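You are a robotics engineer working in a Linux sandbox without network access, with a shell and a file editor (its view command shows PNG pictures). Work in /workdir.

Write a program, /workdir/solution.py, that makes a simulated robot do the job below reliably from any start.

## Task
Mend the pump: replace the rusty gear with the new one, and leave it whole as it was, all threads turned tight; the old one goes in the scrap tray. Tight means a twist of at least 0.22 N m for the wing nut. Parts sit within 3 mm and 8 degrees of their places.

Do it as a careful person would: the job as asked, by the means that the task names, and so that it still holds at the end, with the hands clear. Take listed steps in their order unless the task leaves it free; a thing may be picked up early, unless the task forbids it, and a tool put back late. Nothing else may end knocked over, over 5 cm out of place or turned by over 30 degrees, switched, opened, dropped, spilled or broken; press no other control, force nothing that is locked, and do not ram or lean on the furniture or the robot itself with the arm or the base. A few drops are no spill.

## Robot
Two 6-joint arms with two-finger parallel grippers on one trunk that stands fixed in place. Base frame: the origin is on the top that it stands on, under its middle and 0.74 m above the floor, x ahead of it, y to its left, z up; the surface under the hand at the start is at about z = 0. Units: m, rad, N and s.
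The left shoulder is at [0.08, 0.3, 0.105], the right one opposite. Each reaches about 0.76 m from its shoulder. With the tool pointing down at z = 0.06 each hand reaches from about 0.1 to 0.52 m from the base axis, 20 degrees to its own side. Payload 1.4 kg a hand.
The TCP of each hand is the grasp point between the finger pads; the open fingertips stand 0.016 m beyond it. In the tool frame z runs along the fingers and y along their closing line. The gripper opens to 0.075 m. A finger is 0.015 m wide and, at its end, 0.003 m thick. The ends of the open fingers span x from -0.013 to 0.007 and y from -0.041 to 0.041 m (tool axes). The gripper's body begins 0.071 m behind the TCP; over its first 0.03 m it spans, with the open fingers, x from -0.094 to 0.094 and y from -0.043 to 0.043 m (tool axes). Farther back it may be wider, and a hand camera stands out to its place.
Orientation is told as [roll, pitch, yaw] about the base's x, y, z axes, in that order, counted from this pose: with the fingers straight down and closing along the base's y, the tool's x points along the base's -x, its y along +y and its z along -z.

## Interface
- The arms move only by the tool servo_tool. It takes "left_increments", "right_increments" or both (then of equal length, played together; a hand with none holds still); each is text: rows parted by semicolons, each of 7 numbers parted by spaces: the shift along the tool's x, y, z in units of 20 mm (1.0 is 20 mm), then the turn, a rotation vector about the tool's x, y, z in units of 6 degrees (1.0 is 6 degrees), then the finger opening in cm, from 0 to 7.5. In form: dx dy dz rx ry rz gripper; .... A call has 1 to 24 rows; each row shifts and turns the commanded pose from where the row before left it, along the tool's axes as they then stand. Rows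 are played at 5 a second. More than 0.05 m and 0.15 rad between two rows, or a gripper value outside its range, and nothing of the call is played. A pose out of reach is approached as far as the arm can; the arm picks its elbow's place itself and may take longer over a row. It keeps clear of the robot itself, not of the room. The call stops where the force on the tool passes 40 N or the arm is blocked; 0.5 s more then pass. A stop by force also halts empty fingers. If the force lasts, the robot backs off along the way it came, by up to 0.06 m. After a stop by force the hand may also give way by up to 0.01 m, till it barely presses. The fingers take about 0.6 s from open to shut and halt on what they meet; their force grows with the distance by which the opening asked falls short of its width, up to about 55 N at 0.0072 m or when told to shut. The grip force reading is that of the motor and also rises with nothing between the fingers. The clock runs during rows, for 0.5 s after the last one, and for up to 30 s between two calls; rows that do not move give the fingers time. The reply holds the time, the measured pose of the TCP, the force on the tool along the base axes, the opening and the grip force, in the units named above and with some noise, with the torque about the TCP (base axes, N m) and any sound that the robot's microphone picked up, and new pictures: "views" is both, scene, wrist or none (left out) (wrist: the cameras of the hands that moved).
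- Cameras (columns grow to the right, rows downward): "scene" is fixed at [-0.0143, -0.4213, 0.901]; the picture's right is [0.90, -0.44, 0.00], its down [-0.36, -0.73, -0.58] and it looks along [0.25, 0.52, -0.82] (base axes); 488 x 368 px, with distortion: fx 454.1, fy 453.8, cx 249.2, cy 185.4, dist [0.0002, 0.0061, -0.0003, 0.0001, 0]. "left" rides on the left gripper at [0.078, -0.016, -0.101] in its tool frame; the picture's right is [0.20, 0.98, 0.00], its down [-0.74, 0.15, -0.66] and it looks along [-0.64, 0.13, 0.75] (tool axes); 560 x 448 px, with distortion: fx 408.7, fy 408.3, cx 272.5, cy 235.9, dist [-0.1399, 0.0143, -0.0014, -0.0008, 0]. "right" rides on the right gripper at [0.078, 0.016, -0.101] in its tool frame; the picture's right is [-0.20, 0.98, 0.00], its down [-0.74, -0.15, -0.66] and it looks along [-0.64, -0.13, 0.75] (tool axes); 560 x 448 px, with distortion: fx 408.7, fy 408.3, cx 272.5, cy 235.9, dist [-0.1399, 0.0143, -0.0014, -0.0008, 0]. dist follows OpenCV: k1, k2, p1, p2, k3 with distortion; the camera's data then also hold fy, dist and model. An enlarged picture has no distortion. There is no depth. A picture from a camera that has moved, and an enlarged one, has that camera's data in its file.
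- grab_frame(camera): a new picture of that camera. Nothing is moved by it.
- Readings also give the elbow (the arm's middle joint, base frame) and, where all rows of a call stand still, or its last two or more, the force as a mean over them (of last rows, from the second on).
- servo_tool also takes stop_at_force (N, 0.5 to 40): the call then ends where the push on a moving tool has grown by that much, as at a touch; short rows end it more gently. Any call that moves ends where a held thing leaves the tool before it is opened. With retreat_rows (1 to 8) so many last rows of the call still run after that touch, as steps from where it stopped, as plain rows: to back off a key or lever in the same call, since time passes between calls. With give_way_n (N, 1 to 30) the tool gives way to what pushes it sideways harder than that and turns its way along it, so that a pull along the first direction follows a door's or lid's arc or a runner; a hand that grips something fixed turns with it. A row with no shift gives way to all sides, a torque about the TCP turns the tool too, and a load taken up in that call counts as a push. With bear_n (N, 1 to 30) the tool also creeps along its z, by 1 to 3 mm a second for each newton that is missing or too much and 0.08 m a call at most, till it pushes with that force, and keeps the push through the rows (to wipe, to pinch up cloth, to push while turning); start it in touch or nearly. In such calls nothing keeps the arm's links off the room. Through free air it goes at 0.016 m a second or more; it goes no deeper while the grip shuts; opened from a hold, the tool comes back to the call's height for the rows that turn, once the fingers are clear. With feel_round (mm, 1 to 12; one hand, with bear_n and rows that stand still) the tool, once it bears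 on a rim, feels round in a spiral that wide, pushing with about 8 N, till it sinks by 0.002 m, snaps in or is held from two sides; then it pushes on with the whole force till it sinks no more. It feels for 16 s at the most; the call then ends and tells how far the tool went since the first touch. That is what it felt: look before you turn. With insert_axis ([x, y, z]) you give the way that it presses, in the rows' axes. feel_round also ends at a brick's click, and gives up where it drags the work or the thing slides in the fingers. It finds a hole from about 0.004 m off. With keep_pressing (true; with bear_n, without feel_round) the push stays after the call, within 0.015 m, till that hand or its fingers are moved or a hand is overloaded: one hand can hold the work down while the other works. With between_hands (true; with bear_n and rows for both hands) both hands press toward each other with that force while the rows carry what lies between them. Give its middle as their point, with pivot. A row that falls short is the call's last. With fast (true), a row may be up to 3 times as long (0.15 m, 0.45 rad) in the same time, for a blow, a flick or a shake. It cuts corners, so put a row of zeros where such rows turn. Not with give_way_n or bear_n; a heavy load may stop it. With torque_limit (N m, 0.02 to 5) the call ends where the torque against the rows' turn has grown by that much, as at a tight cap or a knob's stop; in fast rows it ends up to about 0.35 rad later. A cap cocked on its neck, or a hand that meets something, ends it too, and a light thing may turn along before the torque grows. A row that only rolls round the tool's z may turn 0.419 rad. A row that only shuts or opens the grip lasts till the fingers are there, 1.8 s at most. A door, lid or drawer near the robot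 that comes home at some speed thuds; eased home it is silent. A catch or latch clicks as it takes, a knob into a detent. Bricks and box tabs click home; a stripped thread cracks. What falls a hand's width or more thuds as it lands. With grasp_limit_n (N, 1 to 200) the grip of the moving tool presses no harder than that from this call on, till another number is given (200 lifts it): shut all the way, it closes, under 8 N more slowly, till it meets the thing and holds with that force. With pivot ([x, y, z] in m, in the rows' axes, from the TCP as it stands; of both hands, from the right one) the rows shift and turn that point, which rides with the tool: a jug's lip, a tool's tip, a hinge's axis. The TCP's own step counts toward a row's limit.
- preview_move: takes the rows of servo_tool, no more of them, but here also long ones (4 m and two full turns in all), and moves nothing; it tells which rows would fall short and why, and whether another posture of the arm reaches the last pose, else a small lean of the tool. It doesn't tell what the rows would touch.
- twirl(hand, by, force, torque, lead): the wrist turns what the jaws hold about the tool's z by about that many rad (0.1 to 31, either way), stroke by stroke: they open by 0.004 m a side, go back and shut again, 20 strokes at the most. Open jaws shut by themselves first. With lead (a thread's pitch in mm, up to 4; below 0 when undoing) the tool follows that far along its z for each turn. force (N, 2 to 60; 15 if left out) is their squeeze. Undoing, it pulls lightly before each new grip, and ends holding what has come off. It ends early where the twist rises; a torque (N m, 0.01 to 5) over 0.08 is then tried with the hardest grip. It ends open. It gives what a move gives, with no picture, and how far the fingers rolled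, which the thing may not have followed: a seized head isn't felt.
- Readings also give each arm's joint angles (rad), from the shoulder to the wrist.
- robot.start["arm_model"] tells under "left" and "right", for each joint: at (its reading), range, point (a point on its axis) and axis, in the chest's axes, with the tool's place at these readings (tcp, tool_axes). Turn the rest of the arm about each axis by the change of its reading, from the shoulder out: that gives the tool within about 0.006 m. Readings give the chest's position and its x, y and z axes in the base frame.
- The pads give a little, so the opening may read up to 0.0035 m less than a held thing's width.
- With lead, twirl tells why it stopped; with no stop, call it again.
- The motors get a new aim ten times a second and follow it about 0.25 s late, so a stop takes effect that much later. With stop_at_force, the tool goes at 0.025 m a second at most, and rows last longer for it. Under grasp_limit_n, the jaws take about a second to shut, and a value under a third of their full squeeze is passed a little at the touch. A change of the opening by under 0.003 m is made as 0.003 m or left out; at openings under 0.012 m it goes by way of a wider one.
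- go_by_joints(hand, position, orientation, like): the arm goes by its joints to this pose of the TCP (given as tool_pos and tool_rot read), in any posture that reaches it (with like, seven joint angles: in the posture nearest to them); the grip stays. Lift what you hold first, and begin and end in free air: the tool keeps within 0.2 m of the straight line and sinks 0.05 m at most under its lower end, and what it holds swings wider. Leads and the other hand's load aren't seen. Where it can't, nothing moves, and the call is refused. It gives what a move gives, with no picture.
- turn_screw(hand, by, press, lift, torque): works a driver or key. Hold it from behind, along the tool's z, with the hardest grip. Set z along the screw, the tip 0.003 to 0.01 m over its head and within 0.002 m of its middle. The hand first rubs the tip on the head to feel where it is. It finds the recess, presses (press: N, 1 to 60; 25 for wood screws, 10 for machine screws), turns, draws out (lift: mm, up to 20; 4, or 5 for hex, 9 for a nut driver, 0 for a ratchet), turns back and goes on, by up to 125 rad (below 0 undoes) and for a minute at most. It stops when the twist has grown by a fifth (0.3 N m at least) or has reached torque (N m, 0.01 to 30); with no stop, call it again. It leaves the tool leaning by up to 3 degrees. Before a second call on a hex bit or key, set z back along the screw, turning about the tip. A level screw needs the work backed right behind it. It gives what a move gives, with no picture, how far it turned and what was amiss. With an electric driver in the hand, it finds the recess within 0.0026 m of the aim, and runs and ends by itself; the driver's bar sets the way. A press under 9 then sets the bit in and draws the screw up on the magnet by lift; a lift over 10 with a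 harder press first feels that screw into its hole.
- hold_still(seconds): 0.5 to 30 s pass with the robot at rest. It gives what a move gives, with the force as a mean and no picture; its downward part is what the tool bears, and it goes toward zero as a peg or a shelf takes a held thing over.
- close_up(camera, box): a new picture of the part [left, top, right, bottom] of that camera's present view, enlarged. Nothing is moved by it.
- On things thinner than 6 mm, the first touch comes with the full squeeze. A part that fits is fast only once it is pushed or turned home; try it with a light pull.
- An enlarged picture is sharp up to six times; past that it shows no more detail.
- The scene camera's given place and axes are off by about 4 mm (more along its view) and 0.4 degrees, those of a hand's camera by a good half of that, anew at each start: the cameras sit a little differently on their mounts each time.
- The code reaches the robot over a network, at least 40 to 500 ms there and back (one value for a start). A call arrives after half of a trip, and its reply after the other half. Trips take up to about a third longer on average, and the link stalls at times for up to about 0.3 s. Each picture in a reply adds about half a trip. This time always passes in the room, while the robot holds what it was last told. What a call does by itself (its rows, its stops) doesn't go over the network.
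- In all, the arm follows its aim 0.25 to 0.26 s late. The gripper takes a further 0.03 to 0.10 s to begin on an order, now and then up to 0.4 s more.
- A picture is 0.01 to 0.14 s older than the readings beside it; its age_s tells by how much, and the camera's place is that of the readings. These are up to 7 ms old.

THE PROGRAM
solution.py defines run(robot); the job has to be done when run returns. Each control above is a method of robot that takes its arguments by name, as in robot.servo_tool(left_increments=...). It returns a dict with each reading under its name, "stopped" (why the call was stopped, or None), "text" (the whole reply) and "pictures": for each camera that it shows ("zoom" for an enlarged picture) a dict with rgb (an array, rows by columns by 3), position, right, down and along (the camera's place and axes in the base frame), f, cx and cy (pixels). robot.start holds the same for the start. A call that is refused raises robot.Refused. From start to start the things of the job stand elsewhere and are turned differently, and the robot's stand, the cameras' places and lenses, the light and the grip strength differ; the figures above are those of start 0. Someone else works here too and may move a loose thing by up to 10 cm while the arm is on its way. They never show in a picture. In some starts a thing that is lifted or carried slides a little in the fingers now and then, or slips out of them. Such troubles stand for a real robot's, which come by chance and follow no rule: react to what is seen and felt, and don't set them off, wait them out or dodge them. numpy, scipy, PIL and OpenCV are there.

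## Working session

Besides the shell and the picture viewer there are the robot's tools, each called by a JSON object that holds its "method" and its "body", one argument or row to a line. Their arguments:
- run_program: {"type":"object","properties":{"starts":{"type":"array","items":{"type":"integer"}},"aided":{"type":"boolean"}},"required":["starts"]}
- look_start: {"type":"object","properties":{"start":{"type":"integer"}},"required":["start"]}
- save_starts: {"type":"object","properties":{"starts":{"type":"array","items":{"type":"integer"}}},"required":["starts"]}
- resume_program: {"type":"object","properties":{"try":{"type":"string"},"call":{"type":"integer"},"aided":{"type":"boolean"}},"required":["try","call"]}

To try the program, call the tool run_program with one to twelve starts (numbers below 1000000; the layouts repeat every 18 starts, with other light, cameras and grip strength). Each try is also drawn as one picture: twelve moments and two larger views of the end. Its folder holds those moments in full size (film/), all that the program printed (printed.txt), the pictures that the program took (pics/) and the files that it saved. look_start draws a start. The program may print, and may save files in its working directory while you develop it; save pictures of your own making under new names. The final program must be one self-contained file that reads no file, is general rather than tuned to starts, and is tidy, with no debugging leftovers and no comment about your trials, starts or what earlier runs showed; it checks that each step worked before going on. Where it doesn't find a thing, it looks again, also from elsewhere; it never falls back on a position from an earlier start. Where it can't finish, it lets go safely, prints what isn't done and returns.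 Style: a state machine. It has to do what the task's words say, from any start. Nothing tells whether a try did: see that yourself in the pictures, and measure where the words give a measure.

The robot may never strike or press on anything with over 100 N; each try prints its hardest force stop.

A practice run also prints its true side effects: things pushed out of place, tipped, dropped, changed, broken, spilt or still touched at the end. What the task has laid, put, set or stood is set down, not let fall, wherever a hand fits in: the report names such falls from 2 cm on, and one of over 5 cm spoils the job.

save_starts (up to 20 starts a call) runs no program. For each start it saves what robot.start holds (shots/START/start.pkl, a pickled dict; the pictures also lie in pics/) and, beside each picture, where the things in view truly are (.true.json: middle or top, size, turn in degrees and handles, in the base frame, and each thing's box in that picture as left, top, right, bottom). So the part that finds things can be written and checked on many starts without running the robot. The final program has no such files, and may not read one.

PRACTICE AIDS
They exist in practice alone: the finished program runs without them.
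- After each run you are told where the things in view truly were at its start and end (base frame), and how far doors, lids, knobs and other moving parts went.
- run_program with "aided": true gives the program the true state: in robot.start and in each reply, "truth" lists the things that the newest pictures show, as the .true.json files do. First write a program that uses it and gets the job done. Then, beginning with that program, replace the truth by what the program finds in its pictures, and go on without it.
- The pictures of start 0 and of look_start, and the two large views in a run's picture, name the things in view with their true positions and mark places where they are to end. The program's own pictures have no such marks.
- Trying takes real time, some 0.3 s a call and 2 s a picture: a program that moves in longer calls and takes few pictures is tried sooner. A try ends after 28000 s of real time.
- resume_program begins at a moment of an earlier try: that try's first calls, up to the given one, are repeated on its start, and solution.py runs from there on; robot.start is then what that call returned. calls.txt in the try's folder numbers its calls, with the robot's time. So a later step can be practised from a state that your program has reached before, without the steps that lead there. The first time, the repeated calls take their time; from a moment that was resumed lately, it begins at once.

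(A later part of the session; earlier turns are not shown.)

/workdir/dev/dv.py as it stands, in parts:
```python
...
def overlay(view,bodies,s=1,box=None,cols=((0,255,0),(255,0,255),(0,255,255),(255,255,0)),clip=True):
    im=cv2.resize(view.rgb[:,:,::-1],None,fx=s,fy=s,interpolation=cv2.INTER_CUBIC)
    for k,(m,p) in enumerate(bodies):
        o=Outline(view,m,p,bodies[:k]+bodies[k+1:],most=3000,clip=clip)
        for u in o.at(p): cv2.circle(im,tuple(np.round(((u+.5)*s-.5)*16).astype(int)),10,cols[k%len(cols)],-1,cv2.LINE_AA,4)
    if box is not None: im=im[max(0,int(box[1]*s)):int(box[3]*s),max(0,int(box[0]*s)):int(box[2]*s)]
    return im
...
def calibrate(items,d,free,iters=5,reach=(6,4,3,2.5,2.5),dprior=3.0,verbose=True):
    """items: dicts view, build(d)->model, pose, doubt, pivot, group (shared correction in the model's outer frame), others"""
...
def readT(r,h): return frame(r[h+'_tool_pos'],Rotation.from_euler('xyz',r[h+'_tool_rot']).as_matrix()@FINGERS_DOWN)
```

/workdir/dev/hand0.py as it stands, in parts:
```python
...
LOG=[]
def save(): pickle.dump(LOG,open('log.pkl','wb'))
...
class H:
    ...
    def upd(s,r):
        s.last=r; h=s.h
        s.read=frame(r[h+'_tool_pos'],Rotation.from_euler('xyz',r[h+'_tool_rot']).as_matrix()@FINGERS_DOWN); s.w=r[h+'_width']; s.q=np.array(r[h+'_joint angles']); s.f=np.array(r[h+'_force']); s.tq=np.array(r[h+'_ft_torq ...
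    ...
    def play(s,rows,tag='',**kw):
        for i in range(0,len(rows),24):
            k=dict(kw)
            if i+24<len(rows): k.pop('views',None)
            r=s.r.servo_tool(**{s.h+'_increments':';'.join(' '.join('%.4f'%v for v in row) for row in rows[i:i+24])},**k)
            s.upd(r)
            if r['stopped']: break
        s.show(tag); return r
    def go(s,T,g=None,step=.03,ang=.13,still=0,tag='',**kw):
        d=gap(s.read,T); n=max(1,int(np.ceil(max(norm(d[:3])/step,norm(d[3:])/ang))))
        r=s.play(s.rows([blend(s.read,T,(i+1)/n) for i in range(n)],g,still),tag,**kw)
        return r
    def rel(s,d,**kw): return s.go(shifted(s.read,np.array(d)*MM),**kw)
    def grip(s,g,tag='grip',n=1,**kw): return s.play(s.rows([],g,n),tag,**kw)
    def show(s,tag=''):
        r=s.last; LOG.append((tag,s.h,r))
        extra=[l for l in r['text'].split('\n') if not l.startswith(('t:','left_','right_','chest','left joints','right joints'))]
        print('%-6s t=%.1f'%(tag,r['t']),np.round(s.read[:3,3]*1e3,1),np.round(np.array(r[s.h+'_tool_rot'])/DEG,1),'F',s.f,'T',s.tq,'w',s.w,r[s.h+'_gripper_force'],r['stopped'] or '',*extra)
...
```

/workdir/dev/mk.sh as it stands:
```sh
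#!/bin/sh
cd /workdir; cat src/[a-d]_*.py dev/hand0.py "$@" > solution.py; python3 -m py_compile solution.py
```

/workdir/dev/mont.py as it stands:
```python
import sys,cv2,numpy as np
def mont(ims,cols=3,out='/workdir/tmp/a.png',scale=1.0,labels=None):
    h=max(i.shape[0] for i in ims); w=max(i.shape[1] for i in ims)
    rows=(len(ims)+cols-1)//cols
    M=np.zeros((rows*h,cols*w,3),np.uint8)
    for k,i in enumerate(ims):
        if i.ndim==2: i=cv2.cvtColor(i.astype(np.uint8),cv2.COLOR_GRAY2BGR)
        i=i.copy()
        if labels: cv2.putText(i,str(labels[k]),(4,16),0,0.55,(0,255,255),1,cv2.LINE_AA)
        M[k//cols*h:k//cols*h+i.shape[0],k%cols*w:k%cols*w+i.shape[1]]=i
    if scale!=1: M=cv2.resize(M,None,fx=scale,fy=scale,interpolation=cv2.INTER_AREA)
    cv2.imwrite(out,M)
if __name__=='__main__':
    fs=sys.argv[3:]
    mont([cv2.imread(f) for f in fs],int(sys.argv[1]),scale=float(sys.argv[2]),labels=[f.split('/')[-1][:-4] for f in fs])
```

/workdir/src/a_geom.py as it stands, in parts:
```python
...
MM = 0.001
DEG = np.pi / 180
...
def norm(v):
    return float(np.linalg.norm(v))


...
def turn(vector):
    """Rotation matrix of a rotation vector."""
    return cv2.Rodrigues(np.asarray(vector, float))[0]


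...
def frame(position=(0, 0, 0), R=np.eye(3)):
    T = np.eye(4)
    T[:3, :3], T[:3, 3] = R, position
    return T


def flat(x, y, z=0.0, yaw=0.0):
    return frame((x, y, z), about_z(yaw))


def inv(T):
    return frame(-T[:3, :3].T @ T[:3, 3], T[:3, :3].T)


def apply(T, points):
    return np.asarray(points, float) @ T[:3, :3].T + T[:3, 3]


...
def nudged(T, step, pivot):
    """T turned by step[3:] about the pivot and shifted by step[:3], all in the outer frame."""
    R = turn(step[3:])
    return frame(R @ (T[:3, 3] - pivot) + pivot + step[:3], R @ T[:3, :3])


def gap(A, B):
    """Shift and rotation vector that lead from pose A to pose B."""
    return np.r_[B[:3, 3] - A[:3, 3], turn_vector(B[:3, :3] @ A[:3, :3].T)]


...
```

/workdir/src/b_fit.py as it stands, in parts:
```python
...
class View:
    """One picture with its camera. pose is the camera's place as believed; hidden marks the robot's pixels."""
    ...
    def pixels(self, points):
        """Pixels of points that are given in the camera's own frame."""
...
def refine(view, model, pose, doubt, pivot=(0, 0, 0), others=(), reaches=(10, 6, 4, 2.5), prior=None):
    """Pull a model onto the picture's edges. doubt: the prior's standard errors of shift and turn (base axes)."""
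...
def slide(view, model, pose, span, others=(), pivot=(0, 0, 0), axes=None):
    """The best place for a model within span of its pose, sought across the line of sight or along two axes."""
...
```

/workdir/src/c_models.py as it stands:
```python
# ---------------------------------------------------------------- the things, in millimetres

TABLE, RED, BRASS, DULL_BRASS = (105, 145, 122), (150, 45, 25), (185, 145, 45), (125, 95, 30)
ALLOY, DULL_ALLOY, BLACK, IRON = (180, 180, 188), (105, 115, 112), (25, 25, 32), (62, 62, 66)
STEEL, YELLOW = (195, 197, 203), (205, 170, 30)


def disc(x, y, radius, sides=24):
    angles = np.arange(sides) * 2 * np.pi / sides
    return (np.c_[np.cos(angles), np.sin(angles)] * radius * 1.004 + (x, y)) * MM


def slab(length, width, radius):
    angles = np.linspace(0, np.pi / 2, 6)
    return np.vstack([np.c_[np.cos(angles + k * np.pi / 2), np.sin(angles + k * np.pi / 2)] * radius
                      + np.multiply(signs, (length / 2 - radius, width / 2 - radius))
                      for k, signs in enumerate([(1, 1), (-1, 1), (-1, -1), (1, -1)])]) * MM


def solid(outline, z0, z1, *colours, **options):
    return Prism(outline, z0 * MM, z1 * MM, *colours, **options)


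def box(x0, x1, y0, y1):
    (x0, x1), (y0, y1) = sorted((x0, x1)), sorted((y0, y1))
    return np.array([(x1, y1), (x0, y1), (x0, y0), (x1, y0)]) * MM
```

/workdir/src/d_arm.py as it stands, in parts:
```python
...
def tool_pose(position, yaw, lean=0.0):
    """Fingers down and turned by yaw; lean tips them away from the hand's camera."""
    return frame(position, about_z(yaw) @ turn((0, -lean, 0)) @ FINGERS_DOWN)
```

View /workdir/tmp/a.png

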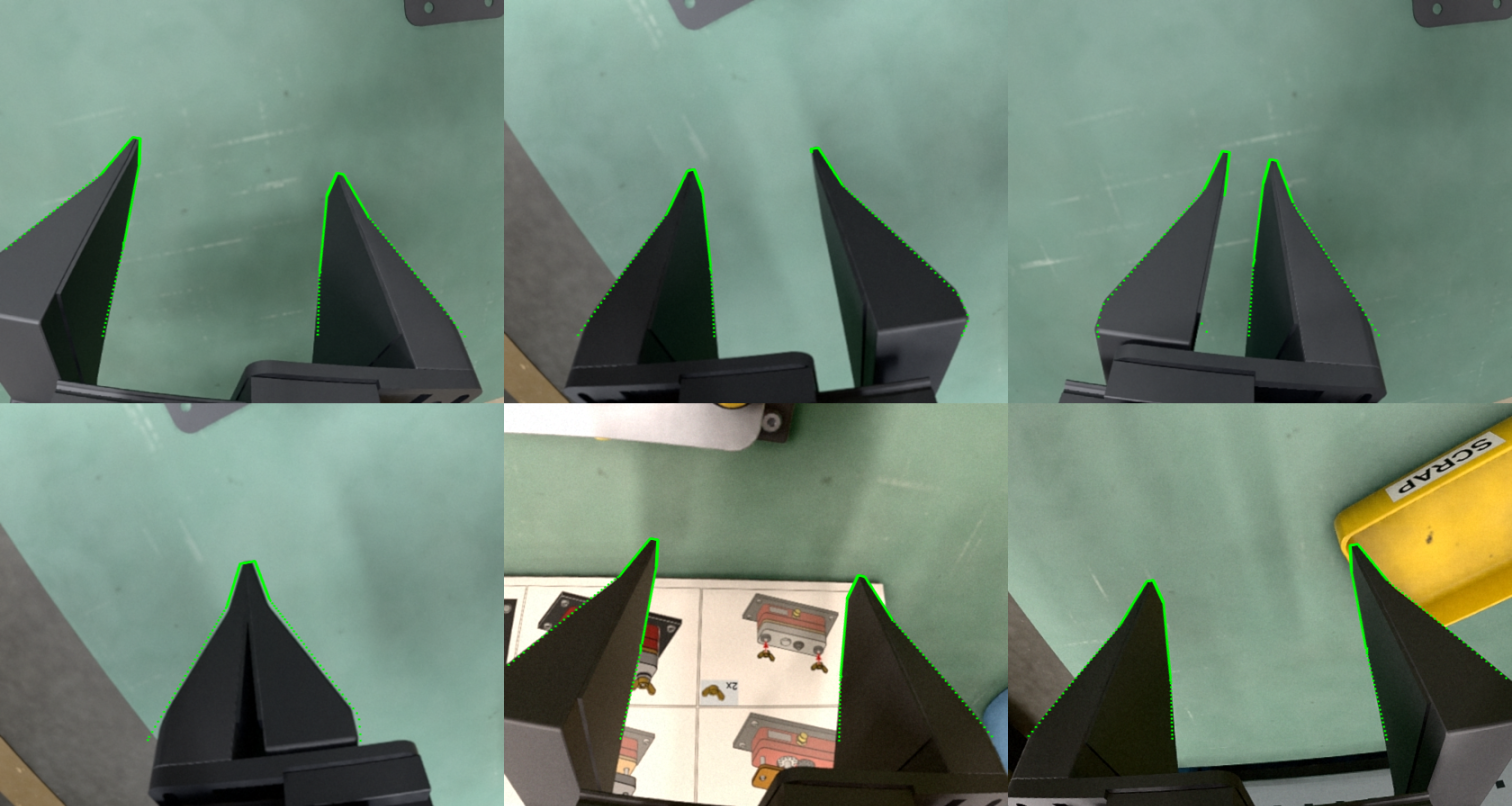

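```bash
cd /workdir; cat >> src/c_models.py <<'E'


# A finger's cross-sections from its tip back: tool z, x from and to, inner and outer face.
FINGER = [(14.6, -5.1, 6.3, 0.1, 2.8), (-9.5, -25.8, 6.3, 0.4, 7.1), (-56.7, -59, 6.8, 3.7, 25.4), (-72, -60, 10, 3.7, 25.4)]


def finger_model(opening):
    model = []
    for side in (-1, 1):
        rings = [(z, box(x0, x1, side * (opening / MM / 2 + y0), side * (opening / MM / 2 + y1)))
                 for z, x0, x1, y0, y1 in FINGER]
        for (z1, upper), (z0, lower), weight, spacing in zip(rings, rings[1:], (1, 1, 0), (0.5, 1.5, 9)):
            model.append(solid(lower, z0, z1, (40, 42, 42), upper=upper, weight=weight, spacing=spacing * MM))
    return model


def hide(view, model, pose, margin):
    """Mark the pixels that a model covers, and a margin round them, as hidden."""
    mask = np.zeros(view.hidden.shape, np.uint8)
    for prism in model:
        corners = apply(inv(view.pose) @ pose, np.vstack([prism.low, prism.high]))
        if corners[:, 2].min() > 0.01:
            cv2.fillConvexPoly(mask, cv2.convexHull(np.round(view.pixels(corners)).astype(np.int32)), 1)
    view.hidden |= cv2.dilate(mask, cv2.getStructuringElement(cv2.MORPH_ELLIPSE, (2 * margin + 1,) * 2)) > 0
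E
cat >> src/d_arm.py <<'E'
def measure_mount(picture, tool, opening):
    """Where a hand's camera truly sits in the tool frame, from the fingers' outline in its picture."""
    view, fingers = View(picture), finger_model(opening)
    view.pose = inv(tool) @ view.pose
    view.hidden[int(0.83 * view.height):] = True
    start, _ = slide(view, fingers, np.eye(4), 9 * MM)
    fit = refine(view, fingers, start, [3 * MM] * 3 + [0.2 * DEG] * 3, reaches=(14, 8, 4, 2.5, 2.5), prior=np.eye(4))
    return inv(fit.pose) @ view.pose, fit.score


def hand_view(picture, tool, mount, opening):
    view = View(picture)
    view.pose = tool @ mount
    view.hidden[int(0.83 * view.height):] = True
    hide(view, finger_model(opening), tool, 4)
    return view
E
cat > tmp/pump.py <<'E'
exec(open('/workdir/dev/dv.py').read())
def model(d):
    o=slab(d['L'],d['W'],d['r'])
    M=[solid(slab(d['bl'],d['bw'],d['br']),0,d['bh'],IRON,BLACK), solid(o,d['bh'],55,RED,weight=.5), solid(o,55,63,BRASS,DULL_BRASS,weight=.5), solid(o,63,85,ALLOY,DULL_ALLOY),
       solid(disc(15,0,d['gr']),85,d['gh'],ALLOY,DULL_ALLOY,weight=.5), solid(disc(-15,0,d['kr']),85,d['kh'],BLACK)]
    for s in (-1,1):
        M+=[solid(disc(62*s,0,d['wr']),85,93,BLACK),solid(disc(62*s,0,d['nr']),93,d['nh'],BRASS,DULL_BRASS,weight=.3),solid(disc(62*s,0,d['sr']),93,d['nh']+.1,STEEL,weight=.3)]
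        for t in (-1,1): M.append(solid(disc(d['ox']*s,d['oy']*t,d['or']),d['bh'],d['oh'],STEEL))
        pl=frame((0,0,d['pz']*MM),turn((-s*np.pi/2,0,0)))
        M.append(solid(disc(0,0,d['hr'],6),28,d['h1'],BRASS,place=pl,weight=.5)); M.append(solid(disc(0,0,d['cr'],12),d['h1'],d['c1'],YELLOW,place=pl))
    return M
d=dict(L=150,W=56,bl=198,bw=86,br=4,bh=8,r=10,gr=10.5,gh=90,kr=11,kh=88,nh=103,nr=8,wr=11,sr=3,ox=89,oy=33,oh=12,pz=30,hr=10,h1=36,cr=7,c1=46,**{'or':4.5})
P=flat(.34,.12,0,-np.pi/2); items=[]; mounts={}
for run in ('005_start1','005_start19'):
    L=pickle.load(open(f'runs/{run}/log.pkl','rb'))
    r=L[4][2]; mount,sc=measure_mount(r['pictures']['left'],readT(r,'left'),r['left_width']); print(sc,mount[:3,3]); mounts[run]=mount
    for tag,h,r in L:
        if tag=='view':
            v=hand_view(r['pictures'][h],readT(r,h),mount,r[h+'_width']); M=model(d)
            p,s=slide(v,M,P,.02,pivot=(0,0,.085)); f=refine(v,M,p,[.01]*3+[.1]*3,pivot=(0,0,.085))
            items.append(dict(view=v,build=model,pose=f.pose,doubt=[.01]*3+[.1]*3,pivot=(0,0,.085),r=r))
d=calibrate(items,d,[k for k in d if k not in('L',)],iters=7,reach=(8,6,4,3,2.5))
print({k:round(float(v),2) for k,v in d.items()})
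for it in items:
    tool=readT(it['r'],'left'); g=gap(tool,P@inv(it['pose'])@tool); print(tool[:3,3],it['r']['left_tool_rot'],g[:3]*1e3,g[3:]/DEG)
mont([overlay(it['view'],[(it['build'](d),it['pose'])]) for it in [items[i] for i in (0,3,4,6,15,18)]],3,scale=.9)
M=model(d)
for run in ('005_start1','005_start19'):
    L=pickle.load(open(f'runs/{run}/log.pkl','rb')); p=P
    for tag,h,r in L:
        if tag=='hys':
            tool=readT(r,h); v=hand_view(r['pictures'][h],tool,mounts[run],r[h+'_width'])
            p,s=slide(v,M,p,.008,pivot=(0,0,.085)); f=refine(v,M,p,[.01]*3+[.1]*3,pivot=(0,0,.085),reaches=(6,3,2.5,2.5)); p=f.pose
            g=gap(tool,P@inv(p)@tool)
            if run=='005_start1': print(np.round(tool[:3,3]*1e3,1),np.round(g[:3]*1e3,1),np.round(g[3:]/DEG,1),r['left_force'])
E
time python3 tmp/pump.py
```

```text
0.6793521889433384 [ 0.079  -0.0138 -0.1018]
0.668043062824873 [ 0.077  -0.0164 -0.0973]
0 [0.4962 0.9588]
1 [0.5763 0.5842]
2 [0.5965 0.4347]
3 [0.5999 0.3772]
4 [0.5994 0.3407]
5 [0.5981 0.3349]
6 [0.597 0.331]
{'W': '55.69+-0.06', 'bl': '198.73+-0.19', 'bw': '88.30+-0.11', 'br': '2.66+-0.58', 'bh': '9.19+-0.14', 'r': '10.56+-0.15', 'gr': '11.69+-0.11', 'gh': '93.39+-0.36', 'kr': '11.57+-0.05', 'kh': '89.79+-0.16', 'nh': '102.27+-0.18', 'nr': '7.84+-0.08', 'wr': '10.49+-0.05', 'sr': '3.23+-0.11', 'ox': '88.13+-0.13', 'oy': '31.91+-0.12', 'oh': '15.02+-0.32', 'pz': '25.50+-0.25', 'hr': '9.89+-0.22', 'h1': '35.07+-0.16', 'cr': '7.87+-0.11', 'c1': '45.40+-0.11', 'or': '4.77+-0.08'}
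{'L': 150.0, 'W': 55.69, 'bl': 198.73, 'bw': 88.3, 'br': 2.66, 'bh': 9.19, 'r': 10.56, 'gr': 11.69, 'gh': 93.39, 'kr': 11.57, 'kh': 89.79, 'nh': 102.27, 'nr': 7.84, 'wr': 10.49, 'sr': 3.23, 'ox': 88.13, 'oy': 31.91, 'oh': 15.02, 'pz': 25.5, 'hr': 9.89, 'h1': 35.07, 'cr': 7.87, 'c1': 45.4, 'or': 4.77}
[0.2977 0.1179 0.1693] [-0.002, -0.096, -0.008] [ 0.7378  0.4871 -1.9355] [ 0.6917  0.0839 -0.3259]
[0.3114 0.1426 0.1483] [0.01, -0.002, -0.594] [ 0.9404 -0.1604 -1.6164] [ 0.5606 -0.1249 -0.2642]
[0.3308 0.1603 0.1498] [-0.002, 0.004, -1.302] [ 0.3237 -0.0426 -2.047 ] [ 0.3587 -0.7405 -0.1781]
[0.3289 0.1303 0.1495] [0.0, 0.0, -2.0] [ 0.7674  0.3549 -2.0221] [ 0.6039  0.1615 -0.0258]
[0.3492 0.1399 0.1495] [-0.005, 0.0, -2.4] [-0.0543 -0.7467 -2.4529] [ 0.3814  0.6868 -0.2523]
[0.3313 0.1305 0.1824] [0.004, -0.107, -1.574] [-0.6784 -1.1088 -2.3853] [ 0.4632 -0.6625 -0.419 ]
[0.299  0.0997 0.1471] [0.004, 0.007, 0.595] [ 0.7026  0.6256 -2.8382] [ 0.806   0.0816 -0.2216]
[0.3197 0.0805 0.1462] [0.0, -0.003, 1.105] [ 0.0309  1.8494 -3.0439] [ 0.6869 -0.5177 -0.0709]
[0.2713 0.1207 0.1494] [0.0, -0.004, 0.005] [ 1.9024  1.1809 -2.1761] [0.7592 0.0233 0.0572]
[0.3213 0.1204 0.1508] [-0.005, -0.007, 0.0] [ 0.8637  0.0365 -2.002 ] [ 0.752  -0.0837 -0.1543]
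[0.2988 0.1167 0.1694] [0.003, -0.099, -0.007] [ 0.6929  0.8221 -1.6438] [ 0.4025  0.3444 -0.5695]
[0.31   0.1433 0.1494] [0.009, 0.002, -0.599] [ 1.0931 -0.0599 -1.5932] [ 0.4003  0.2497 -0.5181]
[0.3298 0.1605 0.1493] [-0.007, -0.002, -1.295] [ 0.1923 -0.2297 -2.2144] [ 0.5066 -0.4153 -0.6153]
[0.33   0.1293 0.1491] [-0.005, -0.002, -2.002] [ 0.8951  0.6741 -2.0878] [ 0.8909  0.213  -0.1593]
[0.349  0.14   0.1511] [0.002, 0.003, -2.4] [ 0.3721 -0.5607 -2.1961] [ 0.7424  0.5591 -0.3879]
[0.3306 0.1302 0.1803] [0.009, -0.099, -1.581] [-0.2198 -0.9438 -2.5363] [ 0.7141 -0.3476 -0.6623]
[0.2988 0.0996 0.15  ] [0.002, 0.009, 0.599] [ 0.4937  0.6519 -2.1861] [ 0.5909  0.1658 -0.506 ]
[0.3205 0.0817 0.145 ] [-0.004, 0.002, 1.105] [ 0.0733  1.9214 -2.8043] [ 0.5039 -0.4775 -0.4207]
[0.271  0.1182 0.1499] [0.003, 0.0, 0.007] [ 1.9517  1.4484 -1.9438] [ 0.4305  0.2791 -0.2221]
[0.3183 0.119  0.1501] [0.0, -0.007, 0.002] [ 1.2849  0.6077 -1.4683] [ 0.456   0.2036 -0.4153]
[323.6 119.9 150.6] [ 1.  -0.2 -1.7] [ 0.7 -0.1 -0.3] [-2.5, 1.5, -2.2]
[325.7 119.9 150.3] [ 1.  -0.1 -1.9] [ 0.7 -0.  -0.3] [-4.2, 2.7, -2.1]
[328.7 119.4 150.2] [ 1.3 -0.1 -1.7] [ 0.7  0.2 -0.3] [-3.5, 1.9, -1.0]
[326.4 120.5 149.4] [ 1.5  0.  -2. ] [ 0.7  0.2 -0.3] [-0.1, -0.7, -0.5]
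[323.4 120.8 149.1] [ 1.8  1.1 -2.1] [ 0.7  0.  -0. ] [-0.3, 0.1, -0.5]
[319.7 121.5 149.7] [ 2.2  1.2 -2.3] [0.8 0.  0. ] [3.6, -1.3, 1.2]
[316.4 120.9 149. ] [ 1.8  1.3 -2.3] [ 0.8  0.1 -0. ] [3.1, -1.5, 1.2]
[313.2 120.2 149.4] [ 1.7  1.3 -2.1] [ 0.8  0.1 -0. ] [3.0, -1.5, 1.8]
[310.  120.8 148.9] [ 1.6  1.4 -2.1] [0.8 0.1 0. ] [3.0, -1.3, 1.8]
[313.2 120.1 150.4] [ 1.4  0.3 -2. ] [ 0.7 -0.1 -0.2] [-3.9, 1.7, -2.7]
[315.7 119.1 150.4] [ 1.1 -0.  -1.7] [ 0.7 -0.  -0.3] [-3.0, 1.3, -1.6]
[319.4 118.6 150.7] [ 1.  -0.2 -1.9] [ 0.7 -0.1 -0.3] [-2.5, 0.9, -1.2]
[319.7 122.5 149.5] [ 0.9 -0.2 -2.2] [ 0.7 -0.  -0.3] [-2.5, 0.9, -1.4]
[319.9 124.8 150.1] [ 0.9 -0.1 -2.3] [ 0.7  0.  -0.2] [2.6, -1.2, 0.3]
[319.9 127.3 150.4] [ 1.2 -0.1 -2.3] [ 0.7  0.1 -0.3] [3.6, -2.5, 0.9]
[319.1 126.  149.7] [ 1.6  1.2 -1.9] [ 0.7  0.  -0. ] [0.1, 0.9, -1.1]
[319.4 123.2 151.1] [ 1.9  1.6 -1.9] [ 0.7 -0.  -0. ] [-2.8, 2.8, -2.0]
[319.  120.3 150.9] [ 1.9  1.4 -1.9] [ 0.7 -0.1  0. ] [-3.7, 2.9, -1.8]
[318.9 116.4 150.8] [ 1.9  1.4 -1.9] [ 0.7 -0.1  0. ] [-1.4, 2.1, -1.3]
[320.7 113.2 150.9] [ 2.   1.2 -1.8] [ 0.7 -0.1  0.1] [-3.1, 2.1, -1.6]
[320.4 110.5 149.8] [ 1.7  1.3 -1.9] [ 0.6  0.  -0. ] [-2.7, 2.1, -2.1]
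[320.3 112.3 149.4] [ 0.8  0.  -2.4] [ 0.7  0.  -0.3] [2.0, -1.5, 1.9]
[319.9 115.6 150.3] [ 1.2 -0.3 -2.4] [ 0.8 -0.  -0.2] [3.7, -2.0, 1.1]
[319.8 118.  149.7] [ 0.8 -0.1 -2.4] [ 0.8  0.  -0.2] [2.5, -1.5, 1.3]
[319.2 119.3 147.2] [ 0.7 -0.2 -2.2] [ 0.7  0.1 -0.2] [2.9, -2.6, 1.5]
[319.1 119.6 143.9] [ 0.8 -0.1 -2.1] [ 0.7  0.1 -0.3] [2.8, -1.2, 1.1]
[319.1 119.4 141.2] [ 0.8  0.2 -2.1] [ 0.7  0.1 -0.2] [1.8, -0.8, 1.0]
[319.9 118.5 143.5] [ 1.1  0.4 -2.1] [ 0.7  0.  -0.1] [-1.5, 0.4, -1.2]
[321.  118.6 147.9] [ 1.  -0.1 -2. ] [ 0.7 -0.  -0.3] [-3.3, 1.5, -1.1]
[320.3 118.9 150.2] [ 1.1 -0.  -1.9] [ 0.6 -0.1 -0.2] [-0.9, 0.9, -1.3]
[320.2 118.9 153.4] [ 1.   0.  -2.1] [ 0.8 -0.1 -0.2] [-2.9, 1.7, -1.7]
[319.5 119.1 156. ] [ 1.3  0.1 -2.3] [ 0.8 -0.1 -0.2] [-2.1, 1.6, -1.1]
[319.5 119.3 159. ] [ 1.1  0.1 -2. ] [ 0.6 -0.1 -0.2] [-2.3, 1.1, -2.2]
[319.  119.3 156.3] [ 1.2  0.2 -1.8] [ 0.8  0.1 -0.2] [1.7, -0.2, 1.0]
[319.9 119.5 154.4] [ 0.7 -0.1 -1.7] [ 0.8  0.  -0.2] [0.5, 0.2, 1.0]
[319.3 119.4 150.1] [ 0.9  0.2 -1.9] [ 0.7  0.  -0.2] [-0.8, -0.2, -0.1]
real	1m9.797s
user	1m23.324s
sys	0m0.644s
```

View /workdir/tmp/a.png

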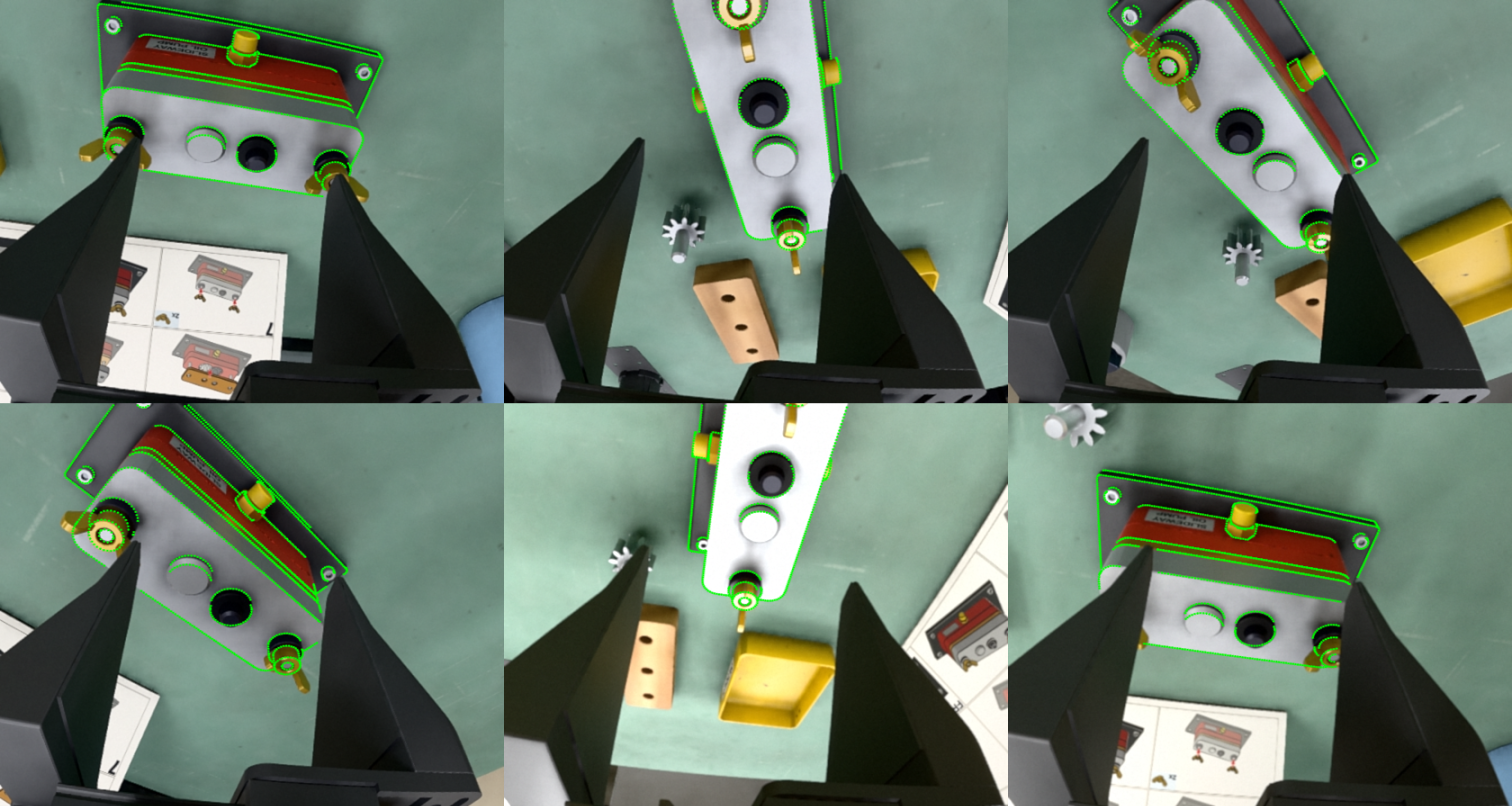

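```bash
cd /workdir; cat >> src/c_models.py <<'E'


STUDS, DRIVE, IDLER = (-62, 62), -15, 15
CASE = slab(150, 55.8, 10.5)


def body_model():
    """The pump's fixed body on its foot; x runs along it, from the drive gear to the idler."""
    model = [solid(slab(198.7, 88.3, 3), 0, 9.2, IRON, BLACK), solid(CASE, 9.2, 55, RED, weight=0.7)]
    for side in (-1, 1):
        port = frame((0, 0, 25.5 * MM), turn((-side * np.pi / 2, 0, 0)))
        model += [solid(disc(0, 0, 9.9, 6), 28, 35, BRASS, place=port, weight=0.4),
                  solid(disc(0, 0, 7.9, 12), 35, 45.4, YELLOW, place=port)]
        model += [solid(disc(88.1 * side, y, 4.8, 12), 9.2, 15, STEEL) for y in (-32, 32)]
    return model
E
cat > dev/hand1.py <<'E'
import builtins
_f=open('log.txt','w')
def print(*a): builtins.print(*a,file=_f,flush=True)
def whole():
    M=body_model()+[solid(CASE,55,63,BRASS,DULL_BRASS,weight=.5), solid(CASE,63,85,ALLOY,DULL_ALLOY),solid(disc(15,0,11.5),85,90,ALLOY,DULL_ALLOY,weight=0), solid(disc(-15,0,11.5),85,90,BLACK)]
    for s in (-1,1): M+=[solid(disc(62*s,0,10.6),85,93,BLACK,weight=.5),solid(disc(62*s,0,20),93,114,BRASS,weight=0)][:1]
    return M
class V(H):
    def __init__(s,robot,h,mount=None):
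        super().__init__(robot,h); s.C=np.zeros(6)
        s.mount=measure_mount(robot.start['pictures'][h],s.read,s.w)[0] if mount is None else mount
        print('mount',repr(s.mount.round(5).tolist()))
    @property
    def T(s): return nudged(s.read,s.C,s.read[:3,3])
    def to(s,T,**kw): return s.go(nudged(T,-s.C,T[:3,3]),**kw)
    def view(s):
        if s.h not in s.last.get('pictures',{}):
            r=s.r.grab_frame(camera=s.h); s.last=dict(s.last,pictures=r['pictures']); LOG.append(('pic',s.h,s.last))
        return hand_view(s.last['pictures'][s.h],s.T,s.mount,s.w)
    def sight(s,M,P,span=.01,others=()):
        v=s.view(); p,_=slide(v,M,P,span,pivot=(0,0,.07),others=others); f=refine(v,M,p,[.005]*3+[.03]*3,pivot=(0,0,.07),others=others,prior=P)
        T=P@inv(f.pose)@s.T; s.C=gap(s.read,T); print('  sight %.2f'%f.score,f.edges,'C',np.round(s.C*[1e3,1e3,1e3,57,57,57],1),'T',np.round(T[:3,3]*1e3,1))
    def servo(s,T,M,P,n=4,g=None,**kw):
        for i in range(n):
            s.to(T,views='wrist',g=g,tag='servo'); s.sight(M,P,**kw)
            e=gap(s.T,T)
            if norm(e[:3])<.001 and norm(e[3:])<.02: break
    def call(s,name,**kw):
        r=getattr(s.r,name)(**kw); s.upd(r); s.show(name); return r
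def tr(r,*names):
    for t in r.get('truth',[]):
        if t['name'] in names: print('   TRUE',t['name'],t['centre'],t['yaw'],t['tilt'])
E
cat > dev/e3.py <<'E'
def run(robot):
    L=V(robot,'left'); P=flat(.34,.12,0,-np.pi/2); M=whole()
    mode=int(robot.start['pictures']['scene']['rgb'].sum())%1
    yaw=YAW
    L.go(tool_pose([.33,.2,.15],yaw),views='wrist'); L.sight(M,P,.02)
    L.servo(tool_pose([.34,.182,.135],yaw),M,P,g=G)
    L.servo(tool_pose([.34,.182,Z],yaw),M,P)
    r=L.grip(0,grasp_limit_n=20,views='wrist'); tr(r,'wing nut')
    for k in range(3):
        r=L.call('twirl',hand='left',by=-3.14*(1+k),force=25,lead=-1.25); L.g=L.w*100
        r=robot.grab_frame(camera='left'); tr(r,'wing nut'); LOG.append(('pic','left',dict(L.last,pictures=r['pictures'])))
    save()
E
(echo "YAW=-1.57;G=3.5;Z=.111"; cat dev/e3.py) > tmp/e.py; dev/mk.sh dev/hand1.py tmp/e.py
```

```text
(no output)
```

{"method": "run_program", "body": {
  "starts": [1],
  "aided": true
}}

```text
start 1: the program ran to its end; ended at 163 s after 16 calls; force stops 0; side effects: none; picture: runs/006_start1/film.png
truly, at the start (base frame, m): drive gear middle [0.34, 0.135, 0.058], turned -90.0 degrees; new gear middle [0.252, 0.019, 0.033], turned 174.0 degrees; wear plate middle [0.34, 0.12, 0.059], turned -90.0 degrees; pump cover middle [0.34, 0.12, 0.077], turned -90.0 degrees; thick washer middle [0.34, 0.182, 0.089], turned -90.0 degrees; thick washer middle [0.34, 0.058, 0.089], turned -90.0 degrees; wing nut middle [0.34, 0.182, 0.104], turned -90.0 degrees; wing nut middle [0.34, 0.058, 0.104], turned -90.0 degrees; scrap top [0.41, -0.156, 0.004], turned -93.0 degrees; scrap tray middle [0.41, -0.156, 0.018], turned -93.0 degrees; gear block middle [0.26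, -0.145, 0.013], turned -90.0 degrees; pump leaflet middle [0.64, 0.008, 0.133], turned -88.0 degrees; wiper roll middle [0.64, 0.62, 0.095], turned -90.0 degrees
truly, at the end (base frame, m): drive gear middle [0.34, 0.135, 0.058], turned -90.0 degrees; new gear middle [0.252, 0.019, 0.033], turned 174.0 degrees; wear plate middle [0.34, 0.12, 0.059], turned -90.0 degrees; pump cover middle [0.34, 0.12, 0.077], turned -90.0 degrees; thick washer middle [0.34, 0.182, 0.089], turned -90.0 degrees; thick washer middle [0.34, 0.058, 0.089], turned -90.0 degrees; wing nut middle [0.34, 0.182, 0.106], turned -176.0 degrees; wing nut middle [0.34, 0.058, 0.104], turned -90.0 degrees; scrap top [0.41, -0.156, 0.004], turned -93.0 degrees; scrap tray middle [0.41, -0.156, 0.018], turned -93.0 degrees; gear block middle [0.26, -0.145, 0.013], turned -90.0 degrees; pump leaflet middle [0.64, 0.008, 0.133], turned -88.0 degrees
```

```bash
cd /workdir; D=$(ls -d runs/* | tail -1); cut -c1-420 $D/log.txt; python3 dev/mont.py 3 0.8 $(ls $D/pics/*left.png | tail -6)
```

```text
mount [[0.20259, -0.73723, -0.64456, 0.07908], [0.97926, 0.15211, 0.1338, -0.01379], [-0.0006, -0.6583, 0.75275, -0.10179], [0.0, 0.0, 0.0, 1.0]]
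       t=3.5 [329.3 200.3 149. ] [  0.1  -0.1 -89.6] F [ 1.7 -1.   0.6] T [0.   0.   0.03] w 0.0751 0.1 
  sight 0.56 666 C [-0.2 -0.3 -1.6  0.5 -0.5 -0.1] T [329.1 200.  147.4]
servo  t=4.7 [340.  184.7 136.2] [ -0.7  -0.1 -90.4] F [-1.5  1.1 -0.5] T [ 0.05 -0.03  0.01] w 0.0351 0.0 
  sight 0.60 666 C [ 0.2  0.1 -1.5  0.5 -0.3  0. ] T [340.2 184.8 134.7]
servo  t=5.9 [340.5 180.2 136.1] [ -0.2  -0.3 -89.8] F [ 3.6 -1.3  1.4] T [ 0.04  0.02 -0.04] w 0.0351 0.1 
  sight 0.61 622 C [ 0.3  0.4 -1.8  0.7 -0.2  0.1] T [340.8 180.6 134.3]
servo  t=7.1 [339.9 181.7 136.4] [ -0.3  -0.8 -89.7] F [ 1.7 -1.9  0.5] T [ 0.   -0.01  0.02] w 0.0351 0.1 
  sight 0.60 626 C [-0.3 -1.2 -1.6  0.7 -0.2 -0.1] T [339.6 180.5 134.8]
servo  t=8.3 [340.5 182.9 136.5] [ -0.3  -0.8 -89.6] F [ 1.4 -0.2 -0.8] T [ 0.02 -0.01 -0.03] w 0.0351 0.1 
  sight 0.59 625 C [-0.4 -1.2 -1.5  0.8 -0.4 -0.2] T [340.1 181.7 135. ]
servo  t=9.6 [340.4 182.5 117.3] [ -0.3  -0.7 -89.9] F [ 0.8 -0.7  1.7] T [0.   0.02 0.02] w 0.0351 0.1 
  sight 0.60 691 C [-0.  -0.5 -1.9  0.4 -0.2 -0. ] T [340.4 182.  115.4]
servo  t=10.8 [340.4 183.  111.7] [ -0.3  -0.7 -89.9] F [-0.1 -0.8  1.1] T [0.03 0.03 0.04] w 0.0351 0.2 
  sight 0.60 675 C [-0.1 -0.9 -1.9  0.4 -0.2 -0.1] T [340.3 182.1 109.8]
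servo  t=12.1 [339.8 182.1 111.3] [ -0.2  -0.4 -90.2] F [-1.5  1.  -0.9] T [0.02 0.01 0.05] w 0.0351 0.1 
  sight 0.60 671 C [ 0.4  0.6 -2.1  0.4 -0.2  0.1] T [340.2 182.7 109.2]
servo  t=13.3 [340.1 180.9 113.3] [ -0.1  -0.5 -90.3] F [-1.7  1.1 -0.5] T [-0.05  0.04  0.04] w 0.0351 0.0 
  sight 0.61 677 C [ 0.8  0.6 -2.2  0.4 -0.2  0.1] T [340.9 181.5 111.1]
grip   t=15.8 [339.8 182.  112.9] [ -0.2  -0.6 -90.1] F [ 0.5 -0.3 -0.2] T [ 0.04  0.05 -0.01] w 0.0151 15.7 
   TRUE wing nut [0.34, 0.182, 0.104] -90.0 0
   TRUE wing nut [0.34, 0.058, 0.104] -90.0 0
twirl  t=37.7 [340.  181.4 114.4] [-0.5  0.6 34.2] F [-0.8 -1.   0.4] T [-0.01  0.02  0.01] w 0.0249 0.2  fingers rolled: -3.142 strokes: 3
   TRUE wing nut [0.34, 0.182, 0.104] 44.0 0
   TRUE wing nut [0.34, 0.058, 0.104] -90.0 0
twirl  t=79.7 [341.2 181.8 115.7] [ 0.2  0.3 31.9] F [ 0.8  0.7 -0.1] T [-0.03  0.03  0.  ] w 0.0447 0.1  fingers rolled: -6.283 strokes: 3
   TRUE wing nut [0.34, 0.182, 0.105] 14.0 0
   TRUE wing nut [0.34, 0.058, 0.104] -90.0 0
twirl  t=162.6 [339.3 181.  116.9] [ 0.2  0.3 23.3] F [-0.4 -0.3 -0.2] T [ 0.01  0.   -0.01] w 0.0667 0.1  fingers rolled: -4.747 strokes: 6
   TRUE wing nut [0.34, 0.182, 0.106] -176.0 0
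   TRUE wing nut [0.34, 0.058, 0.104] -90.0 0
```

View /workdir/tmp/a.png

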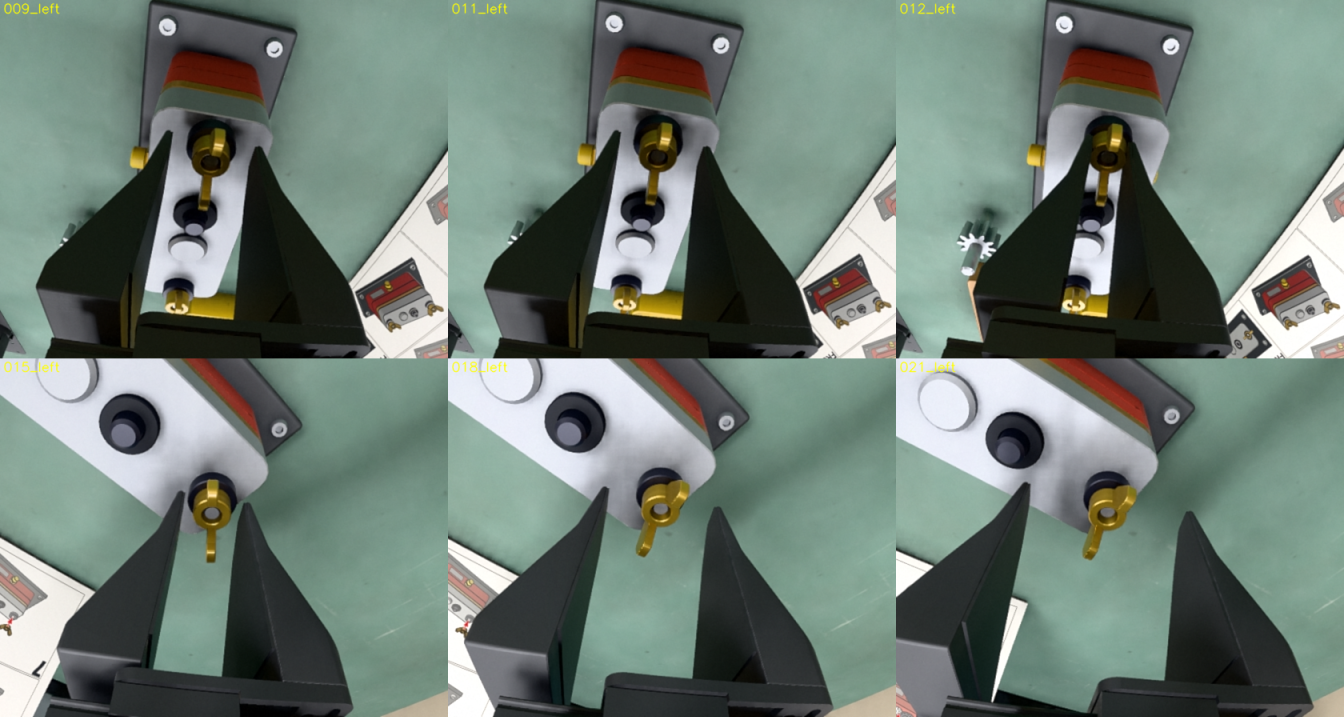

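```bash
cd /workdir; cat > dev/e4.py <<'E'
def roll(L,a,per=.3,g=None,**kw):
    n=int(np.ceil(abs(a)/per))
    if g is not None: L.g=g
    return L.play([np.r_[0,0,0,0,0,-a/n/(6*DEG),L.g]]*n,'roll',**kw)
def run(robot):
    L=V(robot,'left'); P=flat(.34,.12,0,-np.pi/2); M=whole()
    yaw=-np.pi/2
    L.go(tool_pose([.33,.2,.15],yaw),views='wrist'); L.sight(M,P,.02)
    L.servo(tool_pose([.34,.182,.135],yaw),M,P,g=4.8,n=2)
    for k in range(18):
        z=.111+k*.0006
        L.servo(tool_pose([.34,.182,z],yaw),M,P,n=2)
        r=L.grip(0,grasp_limit_n=30 if k==0 else 15)
        r=roll(L,np.pi,views='wrist'); tr(r,'wing nut')
        if k>=4:
            z0=L.T[2,3]
            r=L.rel([0,0,8],stop_at_force=4,step=.002,tag='pull',views='wrist'); tr(r,'wing nut')
            if L.T[2,3]-z0>.005 and not r['stopped']:
                break
        L.grip(4.8); r=roll(L,-np.pi,.4)
    r=L.rel([0,0,15],views='wrist'); tr(r,'wing nut')
    r=L.rel([0,-35,0],views='wrist'); tr(r,'wing nut')
    save()
E
dev/mk.sh dev/hand1.py dev/e4.py
```

```text
(no output)
```

{"method": "run_program", "body": {
  "starts": [1],
  "aided": true
}}

```text
start 1: the program ran to its end; ended at 169 s after 83 calls; force stops 0; side effects: gp nut0 is still touched; picture: runs/007_start1/film.png
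truly, at the start (base frame, m): drive gear middle [0.34, 0.135, 0.058], turned -90.0 degrees; new gear middle [0.252, 0.019, 0.033], turned 174.0 degrees; wear plate middle [0.34, 0.12, 0.059], turned -90.0 degrees; pump cover middle [0.34, 0.12, 0.077], turned -90.0 degrees; thick washer middle [0.34, 0.182, 0.089], turned -90.0 degrees; thick washer middle [0.34, 0.058, 0.089], turned -90.0 degrees; wing nut middle [0.34, 0.182, 0.104], turned -90.0 degrees; wing nut middle [0.34, 0.058, 0.104], turned -90.0 degrees; scrap top [0.41, -0.156, 0.004], turned -93.0 degrees; scrap tray middle [0.41, -0.156, 0.018], turned -93.0 degrees; gear block middle [0.26, -0.145, 0.013], turned -90.0 degrees; pump leaflet middle [0.64, 0.008, 0.133], turned -88.0 degrees; wiper roll middle [0.64, 0.62, 0.095], turned -90.0 degrees
truly, at the end (base frame, m): drive gear middle [0.34, 0.135, 0.058], turned -90.0 degrees; new gear middle [0.252, 0.019, 0.033], turned 174.0 degrees; wear plate middle [0.34, 0.12, 0.059], turned -90.0 degrees; pump cover middle [0.34, 0.12, 0.077], turned -90.0 degrees; thick washer middle [0.34, 0.182, 0.089], turned -90.0 degrees; thick washer middle [0.34, 0.058, 0.089], turned -90.0 degrees; wing nut middle [0.342, 0.148, 0.135], turned 71.0 degrees; wing nut middle [0.34, 0.058, 0.104], turned -90.0 degrees; scrap top [0.41, -0.156, 0.004], turned -93.0 degrees; scrap tray middle [0.41, -0.156, 0.018], turned -93.0 degrees; gear block middle [0.26, -0.145, 0.013], turned -90.0 degrees; pump leaflet middle [0.64, 0.008, 0.133], turned -88.0 degrees
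```

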